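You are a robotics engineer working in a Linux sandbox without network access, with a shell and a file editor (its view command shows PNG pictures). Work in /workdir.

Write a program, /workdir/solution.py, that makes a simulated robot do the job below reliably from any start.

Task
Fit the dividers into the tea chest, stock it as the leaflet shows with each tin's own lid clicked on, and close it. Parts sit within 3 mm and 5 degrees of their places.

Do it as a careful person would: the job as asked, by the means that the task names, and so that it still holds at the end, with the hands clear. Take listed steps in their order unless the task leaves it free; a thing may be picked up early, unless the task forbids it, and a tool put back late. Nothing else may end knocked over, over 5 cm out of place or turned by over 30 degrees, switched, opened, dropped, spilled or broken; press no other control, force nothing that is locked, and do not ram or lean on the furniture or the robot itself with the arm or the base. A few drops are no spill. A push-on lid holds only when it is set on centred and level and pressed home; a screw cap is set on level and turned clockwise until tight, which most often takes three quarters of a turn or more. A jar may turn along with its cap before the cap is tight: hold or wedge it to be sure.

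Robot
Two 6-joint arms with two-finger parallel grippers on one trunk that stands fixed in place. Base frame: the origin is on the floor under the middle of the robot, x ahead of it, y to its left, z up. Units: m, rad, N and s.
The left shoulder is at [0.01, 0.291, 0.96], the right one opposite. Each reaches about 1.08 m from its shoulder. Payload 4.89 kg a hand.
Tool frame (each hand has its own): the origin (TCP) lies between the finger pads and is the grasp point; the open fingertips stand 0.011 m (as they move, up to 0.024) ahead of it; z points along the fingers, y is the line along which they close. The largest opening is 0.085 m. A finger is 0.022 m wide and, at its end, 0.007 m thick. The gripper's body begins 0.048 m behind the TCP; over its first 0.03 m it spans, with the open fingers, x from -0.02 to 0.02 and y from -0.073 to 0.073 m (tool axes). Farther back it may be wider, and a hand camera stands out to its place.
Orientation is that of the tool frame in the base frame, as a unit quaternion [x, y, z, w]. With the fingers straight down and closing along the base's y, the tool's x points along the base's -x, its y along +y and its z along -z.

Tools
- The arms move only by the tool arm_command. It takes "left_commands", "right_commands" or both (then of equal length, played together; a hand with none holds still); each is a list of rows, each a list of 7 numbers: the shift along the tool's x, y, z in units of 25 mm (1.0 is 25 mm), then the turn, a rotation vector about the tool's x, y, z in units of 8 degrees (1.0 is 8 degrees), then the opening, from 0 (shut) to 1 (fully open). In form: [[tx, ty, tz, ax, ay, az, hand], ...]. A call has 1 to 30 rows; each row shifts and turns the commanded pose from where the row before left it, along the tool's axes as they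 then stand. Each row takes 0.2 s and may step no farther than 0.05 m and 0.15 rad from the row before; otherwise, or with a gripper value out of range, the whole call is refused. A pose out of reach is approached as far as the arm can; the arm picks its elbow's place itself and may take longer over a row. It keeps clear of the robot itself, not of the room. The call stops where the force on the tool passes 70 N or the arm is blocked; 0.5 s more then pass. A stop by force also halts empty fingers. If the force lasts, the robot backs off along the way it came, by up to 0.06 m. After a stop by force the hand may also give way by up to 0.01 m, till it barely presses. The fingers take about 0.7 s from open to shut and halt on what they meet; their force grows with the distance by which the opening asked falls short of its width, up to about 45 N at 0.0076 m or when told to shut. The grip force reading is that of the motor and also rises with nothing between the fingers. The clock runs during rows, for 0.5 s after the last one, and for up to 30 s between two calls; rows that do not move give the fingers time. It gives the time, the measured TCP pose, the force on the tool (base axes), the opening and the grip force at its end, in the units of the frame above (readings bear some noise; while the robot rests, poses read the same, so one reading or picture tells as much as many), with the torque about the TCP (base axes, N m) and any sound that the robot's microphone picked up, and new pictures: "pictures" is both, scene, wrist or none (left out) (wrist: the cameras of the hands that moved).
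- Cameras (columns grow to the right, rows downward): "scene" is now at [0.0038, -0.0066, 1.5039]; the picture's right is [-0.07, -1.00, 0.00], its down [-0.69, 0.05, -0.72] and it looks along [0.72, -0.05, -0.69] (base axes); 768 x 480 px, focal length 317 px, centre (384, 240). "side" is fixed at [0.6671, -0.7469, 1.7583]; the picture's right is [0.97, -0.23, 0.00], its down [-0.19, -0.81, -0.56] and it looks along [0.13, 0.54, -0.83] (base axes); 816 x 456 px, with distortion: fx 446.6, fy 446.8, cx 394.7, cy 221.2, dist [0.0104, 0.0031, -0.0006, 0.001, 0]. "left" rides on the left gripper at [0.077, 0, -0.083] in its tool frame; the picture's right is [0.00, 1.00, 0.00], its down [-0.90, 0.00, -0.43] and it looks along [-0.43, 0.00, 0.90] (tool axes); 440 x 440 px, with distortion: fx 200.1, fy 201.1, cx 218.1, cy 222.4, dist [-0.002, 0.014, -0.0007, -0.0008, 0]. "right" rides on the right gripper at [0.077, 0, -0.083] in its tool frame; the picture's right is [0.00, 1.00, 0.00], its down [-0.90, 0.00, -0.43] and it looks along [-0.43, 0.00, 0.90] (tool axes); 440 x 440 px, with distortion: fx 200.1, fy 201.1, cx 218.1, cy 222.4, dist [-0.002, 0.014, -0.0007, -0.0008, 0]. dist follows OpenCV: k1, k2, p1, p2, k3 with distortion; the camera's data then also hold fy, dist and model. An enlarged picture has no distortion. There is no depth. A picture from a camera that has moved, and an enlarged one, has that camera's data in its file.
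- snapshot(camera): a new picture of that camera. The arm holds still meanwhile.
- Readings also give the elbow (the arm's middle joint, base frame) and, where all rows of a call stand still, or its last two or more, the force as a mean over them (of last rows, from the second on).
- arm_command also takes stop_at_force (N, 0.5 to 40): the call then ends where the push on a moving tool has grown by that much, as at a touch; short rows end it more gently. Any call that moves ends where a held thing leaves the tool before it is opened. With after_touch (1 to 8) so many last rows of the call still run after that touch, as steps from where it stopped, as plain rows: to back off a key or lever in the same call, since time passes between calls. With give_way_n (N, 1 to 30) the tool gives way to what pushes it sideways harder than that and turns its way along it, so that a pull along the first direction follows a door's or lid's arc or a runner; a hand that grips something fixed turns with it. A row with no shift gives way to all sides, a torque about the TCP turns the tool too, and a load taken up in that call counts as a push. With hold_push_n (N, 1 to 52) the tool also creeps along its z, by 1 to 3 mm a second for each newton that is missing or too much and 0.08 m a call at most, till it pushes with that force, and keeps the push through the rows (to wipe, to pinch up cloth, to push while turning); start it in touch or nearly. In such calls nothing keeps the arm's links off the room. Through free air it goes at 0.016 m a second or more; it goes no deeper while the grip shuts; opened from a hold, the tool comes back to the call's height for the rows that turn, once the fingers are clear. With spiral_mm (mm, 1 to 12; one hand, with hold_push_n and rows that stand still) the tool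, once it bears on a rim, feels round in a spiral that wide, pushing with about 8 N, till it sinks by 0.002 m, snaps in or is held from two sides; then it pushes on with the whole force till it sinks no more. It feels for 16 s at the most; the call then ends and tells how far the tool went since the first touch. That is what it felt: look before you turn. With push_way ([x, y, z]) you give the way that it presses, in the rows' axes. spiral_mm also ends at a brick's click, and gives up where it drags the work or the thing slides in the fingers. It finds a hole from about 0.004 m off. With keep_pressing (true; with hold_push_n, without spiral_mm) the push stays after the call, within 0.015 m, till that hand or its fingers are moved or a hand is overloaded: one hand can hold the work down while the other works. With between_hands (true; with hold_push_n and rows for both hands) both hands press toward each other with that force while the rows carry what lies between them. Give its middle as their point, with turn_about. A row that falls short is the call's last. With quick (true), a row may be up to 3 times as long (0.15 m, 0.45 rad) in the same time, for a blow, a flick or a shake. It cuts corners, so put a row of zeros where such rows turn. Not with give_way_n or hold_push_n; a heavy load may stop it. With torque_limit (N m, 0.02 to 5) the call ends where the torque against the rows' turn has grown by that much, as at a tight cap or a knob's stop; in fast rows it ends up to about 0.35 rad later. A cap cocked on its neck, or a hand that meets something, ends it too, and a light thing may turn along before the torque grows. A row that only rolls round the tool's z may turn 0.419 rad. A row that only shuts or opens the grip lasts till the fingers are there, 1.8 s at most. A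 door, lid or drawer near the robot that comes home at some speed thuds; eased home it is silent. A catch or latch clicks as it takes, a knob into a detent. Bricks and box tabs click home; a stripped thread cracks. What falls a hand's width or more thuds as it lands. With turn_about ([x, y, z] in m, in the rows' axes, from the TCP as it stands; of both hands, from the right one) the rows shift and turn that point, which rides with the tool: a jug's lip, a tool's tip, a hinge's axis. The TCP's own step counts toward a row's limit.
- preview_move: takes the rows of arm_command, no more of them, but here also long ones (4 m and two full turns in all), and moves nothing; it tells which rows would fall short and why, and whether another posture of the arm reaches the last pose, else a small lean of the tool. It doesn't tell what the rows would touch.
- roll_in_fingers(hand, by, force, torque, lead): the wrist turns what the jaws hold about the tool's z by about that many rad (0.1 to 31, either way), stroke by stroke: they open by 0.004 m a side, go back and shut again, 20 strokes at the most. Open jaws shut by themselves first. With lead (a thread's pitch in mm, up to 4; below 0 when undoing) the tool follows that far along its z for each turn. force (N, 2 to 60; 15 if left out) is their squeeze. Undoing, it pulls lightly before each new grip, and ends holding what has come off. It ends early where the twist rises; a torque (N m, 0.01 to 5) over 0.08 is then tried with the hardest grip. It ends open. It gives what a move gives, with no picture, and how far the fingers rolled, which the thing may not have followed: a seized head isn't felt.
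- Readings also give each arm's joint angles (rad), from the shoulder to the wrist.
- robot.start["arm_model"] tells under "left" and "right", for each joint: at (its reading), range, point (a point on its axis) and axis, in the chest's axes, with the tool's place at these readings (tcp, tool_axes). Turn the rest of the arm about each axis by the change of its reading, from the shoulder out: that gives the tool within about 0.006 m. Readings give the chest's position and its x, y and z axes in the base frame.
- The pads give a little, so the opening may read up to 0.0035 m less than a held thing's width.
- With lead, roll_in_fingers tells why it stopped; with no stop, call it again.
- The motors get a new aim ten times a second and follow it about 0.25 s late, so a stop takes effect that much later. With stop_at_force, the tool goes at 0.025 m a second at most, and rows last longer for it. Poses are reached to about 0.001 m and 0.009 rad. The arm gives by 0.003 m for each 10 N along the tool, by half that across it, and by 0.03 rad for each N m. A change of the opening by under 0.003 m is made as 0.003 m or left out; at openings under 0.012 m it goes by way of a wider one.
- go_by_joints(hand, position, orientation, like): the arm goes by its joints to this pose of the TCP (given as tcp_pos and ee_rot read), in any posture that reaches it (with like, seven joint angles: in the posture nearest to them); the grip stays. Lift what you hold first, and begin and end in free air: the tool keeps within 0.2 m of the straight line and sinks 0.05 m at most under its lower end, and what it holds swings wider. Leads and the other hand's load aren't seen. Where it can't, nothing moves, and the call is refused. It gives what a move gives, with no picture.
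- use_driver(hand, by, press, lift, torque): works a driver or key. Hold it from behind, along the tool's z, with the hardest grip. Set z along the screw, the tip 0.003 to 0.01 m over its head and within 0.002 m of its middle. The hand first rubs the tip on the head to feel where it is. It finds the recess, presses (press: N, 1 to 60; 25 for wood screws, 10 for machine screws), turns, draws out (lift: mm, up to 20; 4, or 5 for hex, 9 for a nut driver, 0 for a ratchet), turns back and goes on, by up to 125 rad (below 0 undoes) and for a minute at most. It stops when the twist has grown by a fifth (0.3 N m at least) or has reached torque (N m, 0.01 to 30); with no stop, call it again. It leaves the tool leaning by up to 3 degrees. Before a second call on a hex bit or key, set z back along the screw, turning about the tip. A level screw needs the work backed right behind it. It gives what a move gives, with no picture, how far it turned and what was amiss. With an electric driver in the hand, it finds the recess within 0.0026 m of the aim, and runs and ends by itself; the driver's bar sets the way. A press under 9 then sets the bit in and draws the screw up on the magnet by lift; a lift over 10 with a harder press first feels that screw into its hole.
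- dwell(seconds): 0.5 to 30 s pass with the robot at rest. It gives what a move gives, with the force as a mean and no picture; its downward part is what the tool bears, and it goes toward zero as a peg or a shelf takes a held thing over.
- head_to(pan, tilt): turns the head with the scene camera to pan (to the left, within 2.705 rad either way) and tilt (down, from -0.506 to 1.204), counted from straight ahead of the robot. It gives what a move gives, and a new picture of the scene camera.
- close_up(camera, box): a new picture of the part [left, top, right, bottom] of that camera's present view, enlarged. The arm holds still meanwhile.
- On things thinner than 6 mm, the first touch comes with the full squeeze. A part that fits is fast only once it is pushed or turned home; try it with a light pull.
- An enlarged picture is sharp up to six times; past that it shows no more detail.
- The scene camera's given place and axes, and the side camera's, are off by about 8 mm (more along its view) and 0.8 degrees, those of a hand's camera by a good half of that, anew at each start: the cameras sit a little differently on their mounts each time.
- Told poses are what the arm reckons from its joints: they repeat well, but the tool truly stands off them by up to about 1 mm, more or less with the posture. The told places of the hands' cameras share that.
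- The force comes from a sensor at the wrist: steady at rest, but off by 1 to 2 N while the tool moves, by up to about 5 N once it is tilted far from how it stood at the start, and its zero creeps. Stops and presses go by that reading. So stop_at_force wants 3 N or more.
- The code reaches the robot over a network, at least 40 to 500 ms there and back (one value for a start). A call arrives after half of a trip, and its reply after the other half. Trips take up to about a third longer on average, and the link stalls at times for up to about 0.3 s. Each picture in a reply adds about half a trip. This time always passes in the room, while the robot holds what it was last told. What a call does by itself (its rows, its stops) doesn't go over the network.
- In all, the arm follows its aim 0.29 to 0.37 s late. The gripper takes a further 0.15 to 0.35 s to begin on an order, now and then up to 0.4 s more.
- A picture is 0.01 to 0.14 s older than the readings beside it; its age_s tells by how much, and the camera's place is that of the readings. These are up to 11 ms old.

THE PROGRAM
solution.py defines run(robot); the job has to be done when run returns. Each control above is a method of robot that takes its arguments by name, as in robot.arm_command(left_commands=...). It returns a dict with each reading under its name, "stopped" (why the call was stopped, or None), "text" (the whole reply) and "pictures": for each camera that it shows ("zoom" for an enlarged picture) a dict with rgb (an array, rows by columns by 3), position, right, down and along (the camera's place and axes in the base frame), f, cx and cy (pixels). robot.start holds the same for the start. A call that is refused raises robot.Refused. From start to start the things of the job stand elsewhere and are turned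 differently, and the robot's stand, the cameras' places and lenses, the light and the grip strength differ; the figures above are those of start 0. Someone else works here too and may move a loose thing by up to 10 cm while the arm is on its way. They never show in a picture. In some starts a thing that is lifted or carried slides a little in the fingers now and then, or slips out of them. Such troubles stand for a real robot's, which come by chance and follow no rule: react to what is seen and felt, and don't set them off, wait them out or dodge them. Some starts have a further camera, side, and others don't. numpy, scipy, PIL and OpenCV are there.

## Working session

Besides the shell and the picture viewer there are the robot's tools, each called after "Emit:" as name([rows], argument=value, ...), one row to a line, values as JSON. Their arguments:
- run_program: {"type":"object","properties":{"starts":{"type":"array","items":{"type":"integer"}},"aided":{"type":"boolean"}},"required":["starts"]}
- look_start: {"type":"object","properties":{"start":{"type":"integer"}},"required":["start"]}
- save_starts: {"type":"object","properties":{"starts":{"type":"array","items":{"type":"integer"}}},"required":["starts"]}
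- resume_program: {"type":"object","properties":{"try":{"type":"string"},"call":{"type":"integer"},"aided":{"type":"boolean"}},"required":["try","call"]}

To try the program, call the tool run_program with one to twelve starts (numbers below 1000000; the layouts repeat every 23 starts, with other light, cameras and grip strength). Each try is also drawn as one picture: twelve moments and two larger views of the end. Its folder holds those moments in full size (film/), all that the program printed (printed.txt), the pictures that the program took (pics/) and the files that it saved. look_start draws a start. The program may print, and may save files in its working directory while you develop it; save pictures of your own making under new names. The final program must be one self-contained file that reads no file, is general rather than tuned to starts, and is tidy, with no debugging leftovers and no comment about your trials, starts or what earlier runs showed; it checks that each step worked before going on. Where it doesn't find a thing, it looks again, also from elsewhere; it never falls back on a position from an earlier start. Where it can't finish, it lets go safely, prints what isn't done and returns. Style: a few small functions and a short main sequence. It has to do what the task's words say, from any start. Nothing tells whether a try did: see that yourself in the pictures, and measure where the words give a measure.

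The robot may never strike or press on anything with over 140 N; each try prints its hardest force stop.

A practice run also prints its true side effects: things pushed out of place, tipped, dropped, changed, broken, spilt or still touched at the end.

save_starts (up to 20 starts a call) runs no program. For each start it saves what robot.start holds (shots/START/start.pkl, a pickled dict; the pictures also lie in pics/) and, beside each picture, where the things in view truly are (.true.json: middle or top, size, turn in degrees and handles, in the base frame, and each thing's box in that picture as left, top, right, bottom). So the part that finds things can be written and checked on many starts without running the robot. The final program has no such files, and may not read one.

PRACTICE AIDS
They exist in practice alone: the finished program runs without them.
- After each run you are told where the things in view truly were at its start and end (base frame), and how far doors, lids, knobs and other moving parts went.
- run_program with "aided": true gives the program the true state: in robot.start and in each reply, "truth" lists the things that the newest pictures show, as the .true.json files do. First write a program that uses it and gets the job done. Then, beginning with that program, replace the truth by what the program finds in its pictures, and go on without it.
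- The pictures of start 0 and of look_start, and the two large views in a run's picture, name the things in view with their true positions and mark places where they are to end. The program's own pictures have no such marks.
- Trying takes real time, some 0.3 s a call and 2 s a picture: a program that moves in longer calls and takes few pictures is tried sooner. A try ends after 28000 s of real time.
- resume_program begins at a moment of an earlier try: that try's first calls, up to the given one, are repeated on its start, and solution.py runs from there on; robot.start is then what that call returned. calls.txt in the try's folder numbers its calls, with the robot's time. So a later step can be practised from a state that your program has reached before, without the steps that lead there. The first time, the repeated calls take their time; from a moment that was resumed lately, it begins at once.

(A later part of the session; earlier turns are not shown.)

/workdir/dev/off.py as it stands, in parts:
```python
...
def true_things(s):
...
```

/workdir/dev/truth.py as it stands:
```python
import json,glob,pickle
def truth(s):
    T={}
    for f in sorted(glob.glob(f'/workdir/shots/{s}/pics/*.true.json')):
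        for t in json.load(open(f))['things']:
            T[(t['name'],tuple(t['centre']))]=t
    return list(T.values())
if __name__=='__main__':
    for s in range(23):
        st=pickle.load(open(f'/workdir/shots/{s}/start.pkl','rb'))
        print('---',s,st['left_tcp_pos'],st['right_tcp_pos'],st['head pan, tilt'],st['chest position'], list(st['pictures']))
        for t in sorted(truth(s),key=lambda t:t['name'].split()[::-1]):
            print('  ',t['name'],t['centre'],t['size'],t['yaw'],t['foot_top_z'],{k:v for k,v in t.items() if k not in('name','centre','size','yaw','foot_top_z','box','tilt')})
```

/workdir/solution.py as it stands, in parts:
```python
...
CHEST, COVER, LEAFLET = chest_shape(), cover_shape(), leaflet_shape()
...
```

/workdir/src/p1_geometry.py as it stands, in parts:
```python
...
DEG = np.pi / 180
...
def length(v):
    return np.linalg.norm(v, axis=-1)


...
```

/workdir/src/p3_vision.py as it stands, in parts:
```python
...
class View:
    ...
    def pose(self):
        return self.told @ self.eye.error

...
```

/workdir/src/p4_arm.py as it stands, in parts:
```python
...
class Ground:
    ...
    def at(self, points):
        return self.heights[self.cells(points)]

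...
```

View /workdir/start0/pics/000_scene.png

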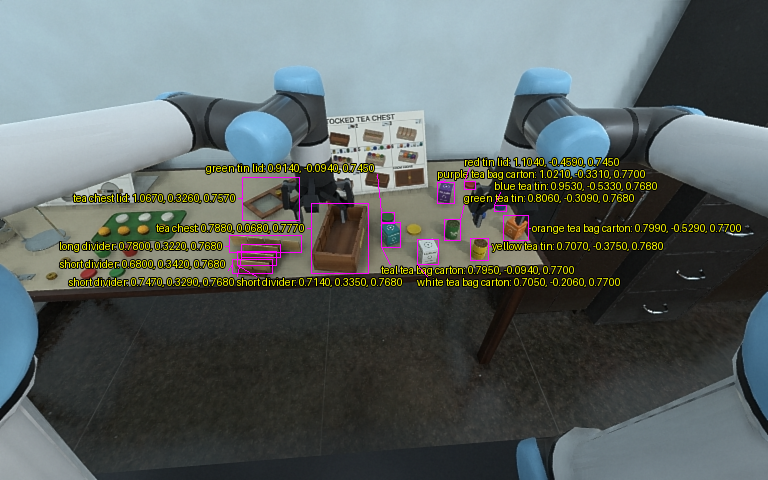

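```bash
cd /workdir && cat dev/t_grip.py; cat dev/t_survey.py; cat dev/t_plan.py; cat dev/vw.py; ls dev; dev/lg 016_start24 0 200 | head -150
```

```text
exec(open('/workdir/dev/off.py').read())
import re
for name in sys.argv[1:]:
    r=Run(name); prev=None; last=None
    for l in open(r.dir+'/log.txt'):
        if ' take ->' in l: fresh=True
        if 'grip change' in l:
            m=re.search(r'see \[(\d+), (\d+)\]',prev); ns=[int(m[1]),int(m[2])]
            if fresh:
                b=r.bench(ns[1]); a=[a for a in b.arms if a.load][0]; t=a.load; vs=[r.view(n) for n in ns]; o=b.known(t); out=[]
                tr=min(r.truth(ns[1],t.name),key=lambda x:length(x[0]-t.at),default=None)
                for views,loy,ways in ((vs[:1],6,(1,1,1)),(vs,6,(1,0,1)),(vs,0,(1,0,1))):
                    s=sighting(t,t.pose,views,o,freedom(t.shape,ways,(0,1,0),a.pose),7,loy); g=inv(a.pose)@s.pose; R=g[:3,:3]@a.grip[:3,:3].T
                    out.append('%4.1f %4.1f %4.1f r%4.1f e%.2f'%(*(g-a.grip)[:3,3],np.arctan2(R[0,2],R[0,0])/DEG,s.edges))
                print(name[-2:],a.side[0],'%3d'%ns[0],t.name.replace('tea ','')[:9].ljust(9),' | '.join(out),'' if tr is None else 'T %.0f %.0f %.0f t%s'%(*(a.pose[:3,:3].T@(tr[0]-t.at)),tr[2]))
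            fresh=False
        prev=l
exec(open('/workdir/dev/off.py').read())
import pickle
class R: pass
ims=[]
want=[int(a) for a in sys.argv[1:]]
for s,views,eyes,truths in calibrated():
    if want and s not in want: continue
    r=R(); r.start=pickle.load(open('/workdir/shots/0/start.pkl','rb')); r.head_to=lambda **k:{'pictures':{'scene':None}}
    b=Bench(r); b.park=lambda:0; b.look=lambda e,p:views[0]; t0=time.time()
    b.find_table(); b.survey(); out=[]
    for t in b.things:
        tr=[length(x.at-t.at) for x in truths if t.name.startswith(x.name) and t.pose is not None and x.shape is t.shape]
        if t.pose is None: out.append(t.name+' NONE')
        elif tr and min(tr)>4: out.append('%s %.0f'%(t.name,min(tr)))
    b.look=lambda e,p:views[3]
    try: rows=[''.join(c[0] for c in x) for x in b.read_leaflet()]
    except Trouble as e: rows=[e]
    b.chest.pose=[x for x in truths if x.shape is CHEST][0].pose
    print(s,'%.0fs'%(time.time()-t0),out,mark_votes(b.chest,views[4:],b.known(b.chest)),b.table.round().tolist(),ps(b.room.pose)[12:22],*rows)
    if want: ims.append(draw(views[0],b.things,scale=2)[100:700,100:1400])
if ims: sheet(ims[:3],1)
exec(open('/workdir/dev/off.py').read())
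import pickle
class R: pass
for sh in (LONG,SHORT,TIN,LID,CARTON,COVER):
    t0=time.time(); print([len(grasps(sh,j)[0]) for j in sh.jaws],'%.1f'%(time.time()-t0),end=' ')
print(len(hand_edges(50)))
def mkbench(s):
    r=R(); r.start=pickle.load(open(f'/workdir/shots/{s}/start.pkl','rb')); b=Bench(r)
    b.table=np.array([(570,-600),(1270,700)]); b.room=Thing('room',room_shape(595,-575,1270),pose=pose())
    tr=true_things(s); sh=[x for x in tr if x.shape is SHORT]
    for t in b.things:
        m=[x for x in tr if x.name==t.name]
        if t.shape is SHORT: t.pose=sh.pop().pose
        elif m: t.pose=m[0].pose
    b.rack.pose=b.dividers[0].pose@pose((0,-51,-28))
    return b
for s in map(int,sys.argv[1:]):
    b=mkbench(s); tins=list(b.tins.values()); lids=list(b.lids.values()); cs=list(b.cartons.values()); xs=(-87,-29,29,87)
    b.dividers[0].seat=pose(-7*Z)
    for d,x in zip(b.dividers[1:],(-58,0,58)): d.seat=pose((x,0,-7))@spin(Z,90)
    for t,l,c,x in zip(tins,lids,cs,xs): t.seat=pose((x*.992,28.3,-1)); l.seat=pose((x*.992,28.3,25.5)); c.seat=pose((x,-29,1))
    b.cover.seat=pose(50*Z)
    print('start',s)
    for t in b.dividers+[tins[i] for i in(0,3,1,2)]+[lids[i] for i in(0,3,1,2)]+[cs[i] for i in(1,2,0,3)]+[b.cover]:
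        if t.pose is None: t.pose=b.chest.pose@t.seat; continue
        for k in range(3):
            t0=time.time(); P=Planner(b,t)
            try: p=P.best()
            except Trouble as e: print(e); break
            G=inv(t.pose)@p.tool; c,g,d=P.placings(p.arm,p.jaws,G[None],p.goals,p.final)
            tip=(G@pose(fingertip(p.jaws.width)*Z))[:3,3]
            print('  %-22s %-5s cost %.1f open %d tilt %2.0f/%2.0f tip r%.0f z%.1f drop %.1f %s %.1fs'%(t.name,p.arm.side,p.cost,p.opening-p.jaws.width,slope(-p.tool[:3,2]),slope(-(g[0]@G)[:3,2]),length(tip[:2]),tip[2],d[0],'' if p.final else g[0][:2,3],time.time()-t0))
            t.pose=g[0]
            if p.final: break
        t.pose=b.chest.pose@t.seat
# vw.py RUN n n n ... : sheet of views with the believed poses drawn
exec(open('/workdir/dev/off.py').read())
r=Run(sys.argv[1]); ims=[]; plain='-p' in sys.argv
for n in [int(a) for a in sys.argv[2:] if a!='-p']:
    v=r.view(n); b=r.bench(n)
    im=draw(v,[] if plain else b.things,scale=1)
    if im.shape[1]>600: im=cv2.resize(im,(704,440))
    cv2.putText(im,'%d c%d'%(n,r.states[n]['call']),(5,15),0,0.5,(255,255,0)); ims.append(im)
rows=[[]]
for im in ims:
    if sum(i.shape[1] for i in rows[-1])+im.shape[1]>1600: rows.append([])
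    rows[-1].append(im)
sheet([np.hstack(x) for x in rows],1)
base.py
cal.pkl
cal.py
conf.py
ed.py
gather.py
geo.py
hook.py
lg
m.png
m2.png
mont.py
off.py
side0.png
side1.png
stats.py
t1.py
t2.py
t_grip.py
t_plan.py
t_survey.py
truth.py
vw.py
4 survey 
5 survey -> []
24 solve_mounts -> [873.4 135.5 37.0 y77.8] worst 0.7 n 9
24 mark_votes -> [0.0, -1.5]
24 survey 
25 survey -> []
26 lay_out -> long short short short blue green red yellow blue green red yellow orange teal white purple tea
26 fit long divider cpu 20 pics 14
26 take long divider[748.2 461.4 28.0 y-99.1]
26 best -> left cost 1.7 t0 open 20 F
29 see [13] rack [699.9 469.2 0.0 y-99.2] moved 2.0 0.1 fill 0.49 edges 0.80 
29 see [13] rack [699.9 469.3 0.0 y-99.2] moved 2.3 0.1 fill 0.49 edges 0.80 
29 see [13] rack [699.9 469.3 0.0 y-99.2] moved 2.4 0.1 fill 0.49 edges 0.80 
29 see [13] rack [699.8 469.2 0.0 y-99.2] moved 2.3 0.0 fill 0.49 edges 0.80 
29 see [13] rack [699.9 469.2 0.0 y-99.2] moved 2.3 0.0 fill 0.49 edges 0.80 
29 see [13] long divider [750.6 462.3 28.0 y-99.2] moved 1.3 0.0 fill 0.97 edges 0.79 TRUE [750. 461. 28.] y-99.0
29 best -> left cost 1.3 t0 open 20 F
31 feel -> short 0.5 err [ 0.3 0.3 -0.3] 0.35
32 take -> opening 4.0 force 23.3 grip [-28.7 0.0 21.4 y-0.0 t180.0]
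32 set_down long divider
32 lowest -> tool [867.3 107.5 51.4 y77.8] drop 0.0 F
34 see [14] tea chest [873.2 135.1 37.0 y77.8] moved 0.5 0.0 fill 0.94 edges 0.64 TRUE [873. 135. 37.] y78.0
35 see [14, 15] long divider [874.1 134.7 111.9 y-101.9] moved 1.6 0.2 fill 0.93 edges 0.70 TRUE [874. 135. 112.] y-102.0
35 grip change [ 1.5 -0. -0.6] turn -0.2
35 lowest -> tool [867.5 108.5 50.9 y77.8 t0.2] drop 0.0 F
37 STOP r18 touch [0.8, -0.8, 1.8] [0.1, 0.5, -0.1]
37 feel -> short 44.3 err [ 1. 0.3 44.2] 0.38
38 lowest -> tool [867.5 108.5 50.9 y77.8 t0.2] drop 0.0 F
40 see [16] tea chest [874.1 135.3 37.0 y78.0] moved 0.9 0.2 fill 0.95 edges 0.66 TRUE [874. 135. 37.] y78.0
41 see [16, 17] long divider [873.4 135.2 115.7 y-102.5 t8.0] moved 4.4 8.3 fill 0.93 edges 0.65 TRUE [874. 136. 116.] y-102.0 t8
41 grip change [ 0.4 -0. -4.4] turn -8.3
41 lowest -> tool [869.0 111.6 50.2 y78.0 t8.4] drop 0.0 F
43 feel -> short 2.6 err [ 0.1 -0.3 2.6] 0.41
45 set_down -> [874.2 134.9 29.8 y-102.2 t0.3]
46 see [18] tea chest [873.8 135.2 37.0 y78.0] moved 0.3 0.0 fill 0.73 edges 0.66 TRUE [874. 135. 37.] y78.0
46 see [18] long divider [874.3 135.0 30.0 y-102.0] moved 0.5 0.0 fill 0.94 edges 0.94 TRUE [874. 135. 30.] y-102.0
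46 offset -> 0.5 mm 0.0 deg; in chest [-0.1 -0.5 -7.0 y-180.0] TRUE [874. 135. 30.] y-102.0
46 fit short divider 1 cpu 22 pics 20
46 take short divider 1[716.6 466.5 28.0 y-99.2]
46 best -> left cost 1.5 t0 open 20 F
49 see [19] rack [700.0 469.3 0.0 y-99.3] moved 0.2 0.0 fill 0.53 edges 0.78 
49 see [19] rack [666.5 474.8 0.0 y80.7] moved 3.7 0.0 fill 0.53 edges 0.78 
49 see [19] rack [666.5 474.8 0.0 y80.8] moved 3.7 0.0 fill 0.53 edges 0.79 
49 see [19] rack [694.4 434.8 0.0 y-99.1] moved 1.3 0.8 fill 0.53 edges 0.74 
49 see [19] rack [694.4 435.0 0.0 y-99.1] moved 1.3 0.8 fill 0.53 edges 0.73 
49 see [19] short divider 1 [649.5 477.6 28.0 y80.8] moved 0.2 0.1 fill 0.66 edges 0.75 TRUE [650. 478. 28.] y-99.0
49 best -> left cost 1.5 t0 open 20 F
51 see [20] rack [666.7 475.2 0.0 y80.8] moved 0.4 0.0 fill 0.75 edges 0.86 
51 see [20] short divider 1 [649.9 477.9 28.0 y80.7] moved 0.0 0.0 fill 0.97 edges 0.82 TRUE [650. 478. 28.] y-99.0
51 best -> left cost 1.5 t0 open 20 F
53 feel -> short 1.2 err [ 0.3 -0.5 -1.1] 0.28
54 take -> opening 4.0 force 24.3 grip [-29.5 0.0 20.7 y180.0 t180.0]
54 set_down short divider 1
54 lowest -> tool [832.9 84.6 50.7 y-12.0] drop 0.0 F
56 see [21] tea chest [873.9 135.7 37.0 y77.9] moved 0.5 0.1 fill 0.65 edges 0.53 TRUE [874. 135. 37.] y78.0
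58 see [22, 23] short divider 1 [861.4 78.0 113.1 y-11.9 t1.4] moved 3.3 1.5 fill 0.84 edges 0.71 TRUE [862. 78. 110.] y168.0
58 grip change [ 0.5 0. -3.2] turn -1.5
58 lowest -> tool [833.9 84.9 48.2 y-12.1 t1.5] drop 0.0 F
60 STOP r30 touch [0.8, 0.1, 1.5] [0.3, 0.7, 0.3]
60 feel -> short 5.0 err [ 0.9 -0.6 4.9] 0.39
62 set_down -> [862.7 78.3 30.0 y-11.9 t0.4]
63 see [24] tea chest [874.8 135.6 37.0 y78.1] moved 1.0 0.2 fill 0.57 edges 0.52 TRUE [875. 135. 37.] y78.0
63 see [24] short divider 1 [862.9 78.8 30.0 y-11.6] moved 0.0 0.3 fill 0.94 edges 0.96 TRUE [863. 78. 30.] y168.0
63 offset -> 0.0 mm 0.3 deg; in chest [-58.0 0.0 -7.0 y-89.7] TRUE [863. 78. 30.] y168.0
63 fit short divider 2 cpu 24 pics 26
63 take short divider 2[683.5 472.4 28.0 y80.8]
63 best -> left cost 1.6 t0 open 20 F
66 see [25] rack [667.1 475.3 0.0 y80.8] moved 0.4 0.0 fill 0.81 edges 0.79 
66 see [25] short divider 2 [683.8 472.5 28.0 y80.8] moved 0.1 0.0 fill 0.96 edges 0.77 TRUE [684. 472. 28.] y-99.0
66 best -> left cost 1.4 t0 open 20 F
68 feel -> short 0.3 err [-0.2 -0. -0.3] 0.16
69 take -> opening 4.0 force 23.5 grip [-29.0 0.0 21.5 y-0.0 t180.0]
69 set_down short divider 2
69 lowest -> tool [846.4 141.5 51.5 y-11.9] drop 0.0 F
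71 see [26] tea chest [874.8 135.5 37.0 y78.2] moved 0.1 0.1 fill 0.66 edges 0.57 TRUE [875. 135. 37.] y78.0
73 see [27, 28] short divider 2 [874.8 135.4 112.9 y168.1 t1.4] moved 2.3 1.5 fill 0.85 edges 0.71 TRUE [875. 135. 111.] y-12.0
73 grip change [-0.2 -0. -2.3] turn -1.5
73 lowest -> tool [846.7 141.4 49.9 y-11.8 t1.5] drop 0.0 F
75 feel -> short 4.0 err [ 0.7 -0.2 4. ] 0.35
77 set_down -> [875.6 135.2 30.1 y168.1 t0.3]
78 see [29] tea chest [874.9 135.7 37.0 y78.1] moved 0.3 0.1 fill 0.61 edges 0.62 TRUE [875. 135. 37.] y78.0
78 see [29] short divider 2 [875.0 135.9 30.0 y168.4] moved 0.1 0.3 fill 0.92 edges 0.96 TRUE [876. 135. 30.] y-12.0
78 offset -> 0.1 mm 0.3 deg; in chest [0.1 0.0 -7.0 y90.3] TRUE [876. 135. 30.] y-12.0
78 fit short divider 3 cpu 25 pics 31
78 take short divider 3[717.4 467.1 28.0 y80.8]
78 best -> left cost 1.6 t0 open 20 F
81 see [30] rack [667.0 475.6 0.0 y80.8] moved 0.4 0.0 fill 0.99 edges 0.72 
81 see [30] short divider 3 [717.3 467.4 28.0 y80.8] moved 0.1 0.0 fill 0.97 edges 0.72 TRUE [717. 467. 28.] y-99.0
81 best -> left cost 1.4 t0 open 20 F
83 feel -> short 2.0 err [-1.5 -0.5 1.2] 0.26
84 take -> opening 4.0 force 24.2 grip [-28.3 0.0 23.1 y-0.0 t180.0]
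84 set_down short divider 3
84 lowest -> tool [859.2 198.3 53.1 y-11.9] drop 0.0 F
85 STOP r7 the held thing left the tool; the commanded pose is now the measu [0.3, 0.6, -0.2] [-0.4, 0.1, 0.4]
85 set_down TROUBLE the short divider 3 slipped out
85 recover short divider 3 cpu 26 pics 32
87 survey 
89 survey -> ['short divider 3']
89 seek short divider 3(array([763.5, 391.9, 92.6]),)
95 see [32, 33, 34] short divider 3 [720.2 458.1 40.7 y82.1 t0.3] moved 4.4 4.8 fill 0.95 edges 0.69 TRUE [721. 458. 40.] y-98.0
95 see [32, 33, 34] short divider 3 [720.2 458.1 40.9 y82.1 t0.6] moved 4.6 4.9 fill 0.95 edges 0.69 TRUE [721. 458. 40.] y-98.0
95 see [32, 33, 34] short divider 3 [720.0 459.3 38.1 y82.1 t2.5] moved 12.2 6.9 fill 0.94 edges 0.60 TRUE [721. 458. 40.] y-98.0
95 see [32, 33, 34] short divider 3 [719.8 459.1 40.5 y82.1 t3.3] moved 14.6 6.2 fill 0.91 edges 0.62 TRUE [721. 458. 40.] y-98.0
101 see [35, 36, 37] short divider 3 [721.0 458.2 40.2 y82.0 t0.4] moved 5.6 4.8 fill 0.93 edges 0.62 TRUE [721. 458. 40.] y-98.0
101 see [35, 36, 37] short divider 3 [721.0 458.2 40.2 y82.0 t0.3] moved 5.5 4.7 fill 0.93 edges 0.62 TRUE [721. 458. 40.] y-98.0
101 see [35, 36, 37] short divider 3 [720.9 458.3 40.3 y82.0 t0.2] moved 4.2 4.9 fill 0.93 edges 0.62 TRUE [721. 458. 40.] y-98.0
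101 see [35, 36, 37] short divider 3 [720.9 458.2 40.3 y82.0 t0.4] moved 4.2 5.0 fill 0.93 edges 0.62 TRUE [721. 458. 40.] y-98.0
101 mark_votes -> [0.0, -0.81]
101 seek -> [721.0 458.2 40.2 y82.0 t0.4]TRUE [721. 458. 40.] y-98.0
101 take short divider 3[721.0 458.2 40.2 y82.0 t0.4]
101 best -> left cost 1.6 t0 open 20 F
104 see [38] short divider 3 [720.9 458.5 40.2 y81.9 t0.4] moved 0.3 0.0 fill 0.97 edges 0.64 TRUE [721. 458. 40.] y-98.0
104 best -> left cost 1.5 t0 open 20 F
106 feel -> short 0.1 err [0.1 0. 0.1] 0.24
107 take -> opening 4.0 force 24.1 grip [-28.9 -0.0 21.9 y-180.0 t180.0]
107 set_down short divider 3
107 lowest -> tool [858.6 198.4 51.9 y-11.9] drop 0.0 F
109 see [39] tea chest [875.4 135.5 37.0 y78.1] moved 0.5 0.0 fill 0.64 edges 0.57 TRUE [875. 135. 37.] y78.0
111 see [40, 41] short divider 3 [886.0 192.4 112.8 y-11.8 t1.4] moved 1.9 1.2 fill 0.85 edges 0.67 TRUE [886. 192. 111.] y168.0
111 grip change [ 0.4 0. -1.9] turn -1.2
111 lowest -> tool [859.8 198.0 50.7 y-11.9 t1.2] drop 0.0 F
113 feel -> short 4.0 err [ 1. -0.3 3.8] 0.35
115 set_down -> [888.4 191.9 30.0 y-11.9 t0.3]
116 see [42] tea chest [875.4 135.1 37.0 y78.0] moved 0.4 0.2 fill 0.49 edges 0.56 TRUE [875. 135. 37.] y78.0
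116 see [42] short divider 3 [887.5 192.2 30.0 y-11.6] moved 0.4 0.4 fill 0.94 edges 0.95 TRUE [888. 192. 30.] y168.0
116 offset -> 0.4 mm 0.4 deg; in chest [58.4 0.1 -7.0 y-89.6] TRUE [888. 192. 30.] y168.0
116 fit blue tea tin cpu 36 pics 44
116 take blue tea tin[620.3 -146.5 28.0 y-40.9]
116 best -> left cost 2.8 t0 open 62 F
119 see [43] blue tea tin [618.1 -144.0 28.0 y-28.8] moved 3.4 12.0 fill 0.43 edges 0.81 TRUE [ 618. -144. 28.] y-84.0
119 best -> left cost 2.8 t0 open 62 F
121 feel -> short 0.4 err [-0.4 0.1 0.2] 0.31
122 take -> opening 46.1 force 22.1 grip [6.7 -0.0 35.9 y-150.0 t180.0]
122 set_down blue tea tin
122 lowest -> tool [835.4 60.3 74.8 y33.0] drop 3.0 F
124 see [44] tea chest [875.0 135.5 37.0 y78.1] moved 0.6 0.1 fill 0.65 edges 0.77 TRUE [875. 135. 37.] y78.0
126 see [45, 46] blue tea tin [829.6 57.2 118.9 y3.1 t0.7] moved 0.7 0.8 fill 0.68 edges 0.73 TRUE [829. 57. 119.] y-38.0
126 grip change [0. 0. 0.] turn 0.0
126 lowest -> tool [835.1 60.6 74.8 y33.1] drop 3.0 F
128 feel -> short 0.7 err [ 0.5 0.1 -0.4] 0.12
130 set_down -> [830.0 57.0 34.9 y3.1 t0.1]
131 see [47] tea chest [875.0 135.2 37.0 y78.1] moved 0.3 0.0 fill 0.50 edges 0.74 TRUE [875. 135. 37.] y78.0
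132 see [48] blue tea tin [829.9 57.0 36.0 y2.7] moved 0.5 0.3 fill 0.21 edges 0.93 TRUE [830. 57. 36.] y-38.0
132 offset -> 0.5 mm 0.3 deg; in chest [-85.9 28.0 -1.0 y-75.3] TRUE [830. 57. 36.] y-38.0
132 fit green tea tin cpu 41 pics 50
132 take green tea tin[1026.0 -103.6 28.0 y169.7]
132 best -> right cost 14.6 t30 open 62 final False
136 see [49] green tea tin [1023.1 -102.9 28.0 y178.5] moved 3.0 8.8 fill 0.48 edges 0.74 TRUE [1022. -104. 28.] y112.0
136 best -> right cost 14.3 t30 open 62 final False
138 feel -> short 0.4 err [ 0. -0.3 -0.3] 0.41
```

```bash
cd /workdir && dev/lg 016_start24 200 400 'see|lowest|take ->|^[0-9]+ take|^[0-9]+ set_down [a-z]|grip change' | head -100; grep -n -i -A12 "side effect\|hardest" runs/016_start24/printed.txt | head -30
```

```text
205 feel -> short 0.6 err [0.4 0.3 0.3] 0.21
207 set_down -> [830.2 58.0 62.2 y167.9 t0.2]
209 offset -> 0.9 mm 0.3 deg; in chest [-86.1 29.2 25.5 y104.7] 
212 STOP r9 touch [0.7, -0.3, 0.5] [0.1, 0.4, 2.1]
212 feel -> short 3.0 err [ 0.6 -0. 3. ] 0.11
213 heard: snap
215 press -> height 65.6 for 68.0 snaps 1
215 fit green tin lid cpu 60 pics 75
215 take green tin lid[734.5 177.1 5.5 y-23.8]
215 best -> left cost 8.6 t10 open 68 F
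219 best -> left cost 8.6 t10 open 68 F
221 feel -> short 0.9 err [0.3 0. 0.8] 0.20
222 set_down green tin lid
228 feel -> short 0.9 err [ 0.5 -0.1 0.7] 0.23
230 set_down -> [866.3 225.4 62.3 y-87.0 t0.1]
232 offset -> 2.8 mm 1.6 deg; in chest [89.0 27.9 25.5 y-148.4] TRUE [867. 227. 63.] y31.0
235 STOP r8 touchn [0.0, -0.3, 1.7] [-0.5, 0.6, 0.4]
235 feel -> short 2.8 err [ 0.9 -0.5 2.7] 0.18
236 heard: snap
238 press -> height 65.9 for 68.0 snaps 1
238 fit red tin lid cpu 65 pics 81
238 take red tin lid[780.8 -263.6 5.5 y-132.3]
238 best -> right cost 5.5 t20 open 68 F
242 best -> right cost 5.5 t20 open 68 F
244 feel -> short 0.7 err [ 0.5 -0.4 -0.1] 0.37
245 set_down red tin lid
251 feel -> short 2.4 err [ 0.5 -0.4 2.3] 0.23
253 set_down -> [842.6 113.1 62.4 y-116.7 t0.1]
255 offset -> 1.0 mm 0.8 deg; in chest [-28.3 29.2 25.5 y150.8] TRUE [841. 113. 63.] y154.0
258 STOP r8 touch [0.5, -0.5, 0.1] [-0.5, -0.6, 2.1]
258 feel -> short 2.3 err [-0.1 0.1 2.3] 0.14
259 heard: snap
261 press -> height 65.2 for 68.0 snaps 2
261 fit yellow tin lid cpu 69 pics 87
261 take yellow tin lid[899.2 -216.9 5.5 y-50.1]
261 best -> right cost 7.5 t30 open 68 F
264 best -> right cost 7.4 t30 open 68 F
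266 feel -> short 0.2 err [-0.2 -0.1 -0.1] 0.28
267 set_down yellow tin lid
273 feel -> short 1.1 err [ 0.7 -0.1 -0.7] 0.13
275 set_down -> [855.3 170.0 60.7 y-56.8]
277 offset -> 1.3 mm 3.2 deg; in chest [30.0 28.7 25.5 y-146.8] 
280 STOP r8 touch [0.7, -0.3, 0.4] [-0.2, -0.6, 1.7]
280 feel -> short 2.4 err [ 0.3 -0.6 2.3] 0.24
281 heard: snap
283 press -> height 65.0 for 68.0 snaps 3
283 fit orange carton cpu 72 pics 93
283 take orange carton[1038.5 -226.7 30.0 y-73.1]
283 best -> right cost 4.8 t30 open 65 F
286 best -> right cost 4.8 t30 open 65 F
288 feel -> short 0.6 err [ 0.2 -0.4 0.4] 0.25
289 set_down orange carton
295 feel -> short 0.5 err [-0.3 -0.1 -0.3] 0.12
297 set_down -> [897.3 101.2 37.2 y-101.8 t0.1]
299 offset -> 2.7 mm 0.4 deg; in chest [-28.2 -26.4 1.0 y-179.6] TRUE [896. 102. 38.] y-102.0
299 fit teal carton cpu 73 pics 99
299 take teal carton[707.2 -68.5 30.0 y36.1]
299 best -> left cost 4.2 t0 open 65 F
303 best -> left cost 4.1 t0 open 65 F
305 feel -> short 1.6 err [-0.1 -1.5 0.6] 0.60
306 set_down teal carton
312 feel -> short 0.8 err [0.1 0.3 0.8] 0.48
314 set_down -> [910.3 158.5 38.0 y-11.8 t0.5]
316 offset -> 2.3 mm 0.0 deg; in chest [30.4 -27.2 1.0 y-90.0] TRUE [909. 159. 38.] y-102.0
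316 fit white carton cpu 74 pics 105
316 take white carton[632.7 122.1 30.0 y-151.6]
316 best -> left cost 6.3 t10 open 65 F
319 best -> left cost 6.2 t10 open 65 F
321 feel -> short 0.4 err [-0.3 -0.3 -0. ] 0.50
322 set_down white carton
330 feel -> short 1.2 err [-0.6 -0.6 0.7] 0.29
332 set_down -> [885.0 43.8 37.6 y167.9 t0.3]
336 offset -> 1.9 mm 0.1 deg; in chest [-86.5 -27.2 1.0 y89.9] TRUE [884. 45. 38.] y-102.0
336 fit purple carton cpu 79 pics 115
336 take purple carton[727.3 20.0 30.0 y-72.2]
336 best -> left cost 5.7 t0 open 65 F
339 best -> left cost 5.6 t0 open 65 F
341 feel -> short 0.7 err [-0.7 -0.1 0.2] 0.49
342 set_down purple carton
350 feel -> short 0.5 err [ 0.1 -0. -0.5] 0.26
352 set_down -> [922.6 213.8 37.0 y-102.0 t0.3]
356 offset -> 2.4 mm 0.2 deg; in chest [86.3 -26.7 1.0 y-179.8] TRUE [920. 214. 38.] y78.0
356 fit tea chest lid cpu 84 pics 125
356 take tea chest lid[892.3 439.3 17.0 y92.5]
356 best -> left cost 2.1 t0 open 40 F
359 best -> left cost 2.1 t0 open 40 F
361 feel -> short 0.5 err [-0.1 -0. -0.5] 0.29
362 set_down tea chest lid
367 feel -> short 1.4 err [0.5 0.4 1.3] 0.13
369 set_down -> [876.3 135.8 86.9 y78.0 t0.1]
370 offset -> 0.2 mm 0.0 deg; in chest [0.2 0.2 50.0 y-0.0] TRUE [876. 136. 86.] y-102.0
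371 END cpu 85 pics 129
```

View /workdir/runs/016_start24/film.png

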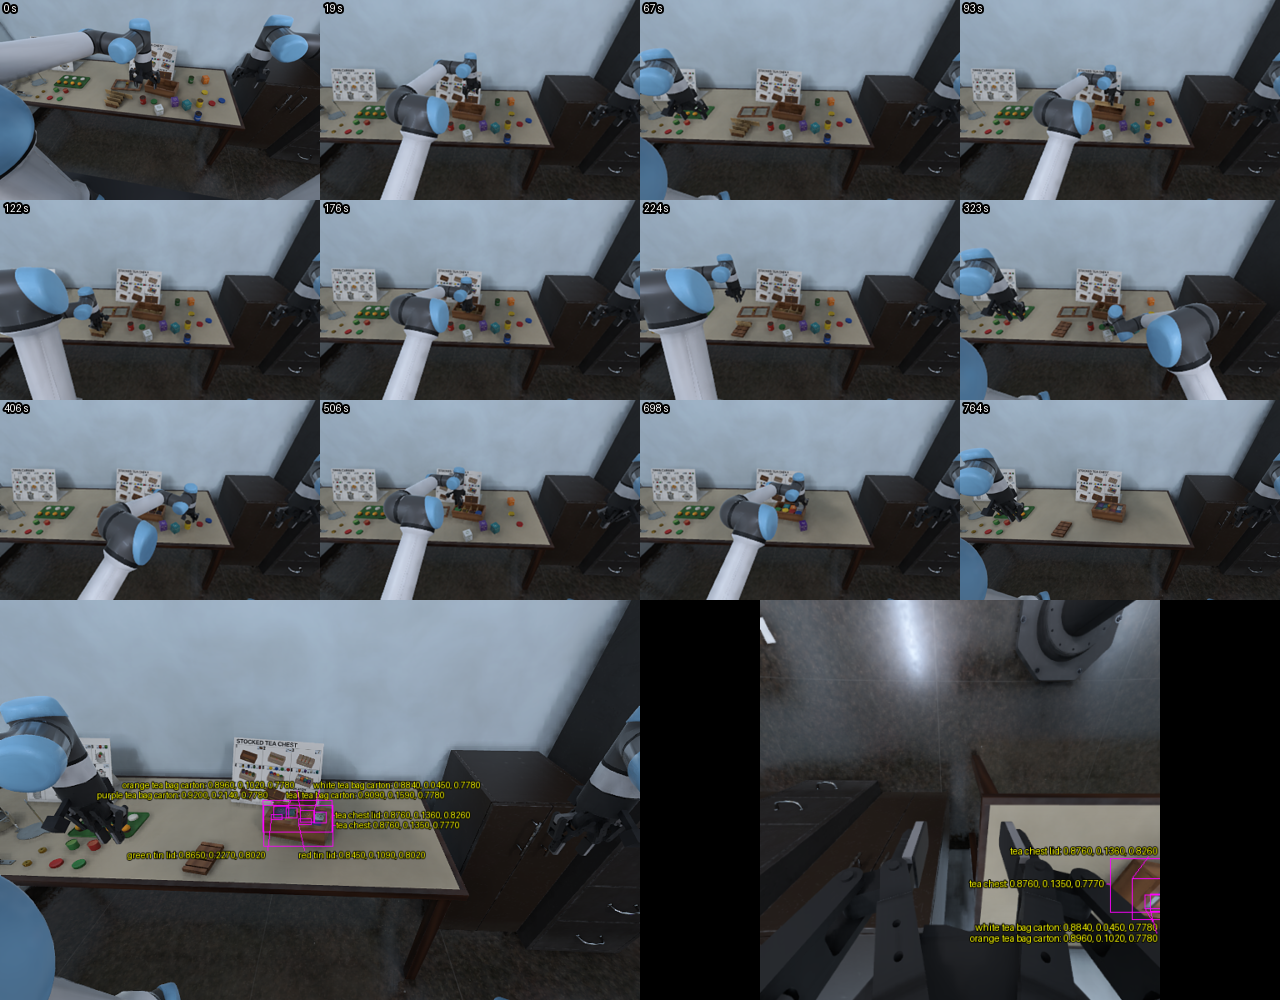

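```bash
cd /workdir && grep -h "take ->" runs/016_start2[49]/log.txt | awk '{print $6,$8}' | tr '\n' ';'; echo; grep -h -B6 "offset" runs/016_start24/log.txt | grep lowest | awk '{print $(NF-2)}' | tr '\n' ' '; echo; cat > /tmp/r.py <<'E'
exec(open('/workdir/dev/off.py').read())
out=[]
for s in range(23):
    c=[t for t in true_things(s) if t.shape is CHEST][0]
    out.append('%d:(%.0f,%.0f) y%.0f d%.0f'%(s,*c.at[:2],np.arctan2(c.pose[1,0],c.pose[0,0])/DEG,min(length(c.at[:2]-(60,y)) for y in(420,-420))))
print(' '.join(out))
E
python3 /tmp/r.py; grep -h "see.*tea chest \[" runs/016_*/log.txt | awk '{for(i=1;i<=NF;i++) if($i=="moved" && $(i+1)>4) print}' | cut -c1-200 | head
```

```text
4.0 23.3;4.0 24.3;4.0 23.5;4.0 24.2;4.0 24.1;46.1 22.1;45.5 27.9;46.1 22.4;46.1 21.9;46.1 27.6;51.7 27.7;52.0 23.1;50.4 27.2;50.4 27.5;48.8 5.7;48.4 7.1;48.4 7.7;48.8 5.8;23.9 27.8;4.0 31.3;4.0 31.9;4.0 32.3;4.0 32.2;4.0 32.4;45.5 35.2;46.1 35.2;46.1 28.8;46.1 35.4;50.4 27.8;50.4 24.9;52.0 35.7;50.0 28.6;48.4 6.2;48.4 6.9;48.8 7.2;48.8 5.7;23.6 34.7;
0.0 0.0 0.0 0.0 3.0 3.7 3.4 3.5 14.7 10.1 0.3 1.8 1.5 12.2 0.0 
0:(788,68) y-10 d809 1:(873,135) y78 d862 2:(736,57) y138 d767 3:(741,222) y82 d709 4:(854,27) y-98 d886 5:(803,196) y-91 d776 6:(837,113) y148 d835 7:(723,160) y10 d712 8:(824,111) y-93 d824 9:(887,79) y-91 d895 10:(851,101) y-104 d853 11:(744,73) y-152 d767 12:(743,104) y-179 d753 13:(801,43) y-93 d831 14:(858,150) y-86 d842 15:(831,102) y39 d834 16:(874,218) y-98 d839 17:(818,164) y-93 d800 18:(837,100) y-85 d840 19:(846,70) y18 d860 20:(808,147) y-91 d796 21:(833,77) y-98 d846 22:(819,72) y-179 d835
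 326  687.9        see [106, 107] tea chest [875.2 135.4 37.0 yaw 78.0 tilt 0.0] moved 8.3 0.5 fill 0.22 edges 0.56 TRUE [876. 135.  37.] yaw 78.0 tilt 0
 326  687.9        see [106, 107] tea chest [875.2 135.4 37.0 yaw 78.0 tilt 0.0] moved 8.3 0.5 fill 0.22 edges 0.56 TRUE [876. 135.  37.] yaw 78.0 tilt 0
 326  687.9        see [106, 107] tea chest [875.2 135.4 37.0 yaw 78.0 tilt 0.0] moved 8.3 0.5 fill 0.22 edges 0.56 TRUE [876. 135.  37.] yaw 78.0 tilt 0
 326  687.9        see [106, 107] tea chest [875.2 135.4 37.0 yaw 78.0 tilt 0.0] moved 8.3 0.5 fill 0.22 edges 0.56 TRUE [876. 135.  37.] yaw 78.0 tilt 0
 346  719.7        see [116, 117] tea chest [875.9 135.0 37.0 yaw 78.0 tilt 0.0] moved 6.4 0.4 fill 0.21 edges 0.56 TRUE [876. 135.  37.] yaw 78.0 tilt 0
 346  719.7        see [116, 117] tea chest [875.9 135.0 37.0 yaw 78.0 tilt 0.0] moved 6.4 0.4 fill 0.21 edges 0.56 TRUE [876. 135.  37.] yaw 78.0 tilt 0
 346  719.7        see [116, 117] tea chest [875.9 134.9 37.0 yaw 78.0 tilt 0.0] moved 6.4 0.5 fill 0.21 edges 0.55 TRUE [876. 135.  37.] yaw 78.0 tilt 0
 346  719.7        see [116, 117] tea chest [875.9 134.9 37.0 yaw 78.0 tilt 0.0] moved 6.4 0.5 fill 0.21 edges 0.55 TRUE [876. 135.  37.] yaw 78.0 tilt 0
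 118  295.0        see [45, 46] tea chest [850.1 323.0 37.0 yaw -81.8 tilt 0.0] moved 36.3 5.0 fill 0.27 edges 0.08 TRUE [881. 376.  46.] yaw 55.0 tilt 4
 118  295.0        see [45, 46] tea chest [870.5 314.3 37.0 yaw -80.8 tilt 0.0] moved 10.4 2.0 fill 0.43 edges 0.08 TRUE [881. 376.  46.] yaw 55.0 tilt 4
```

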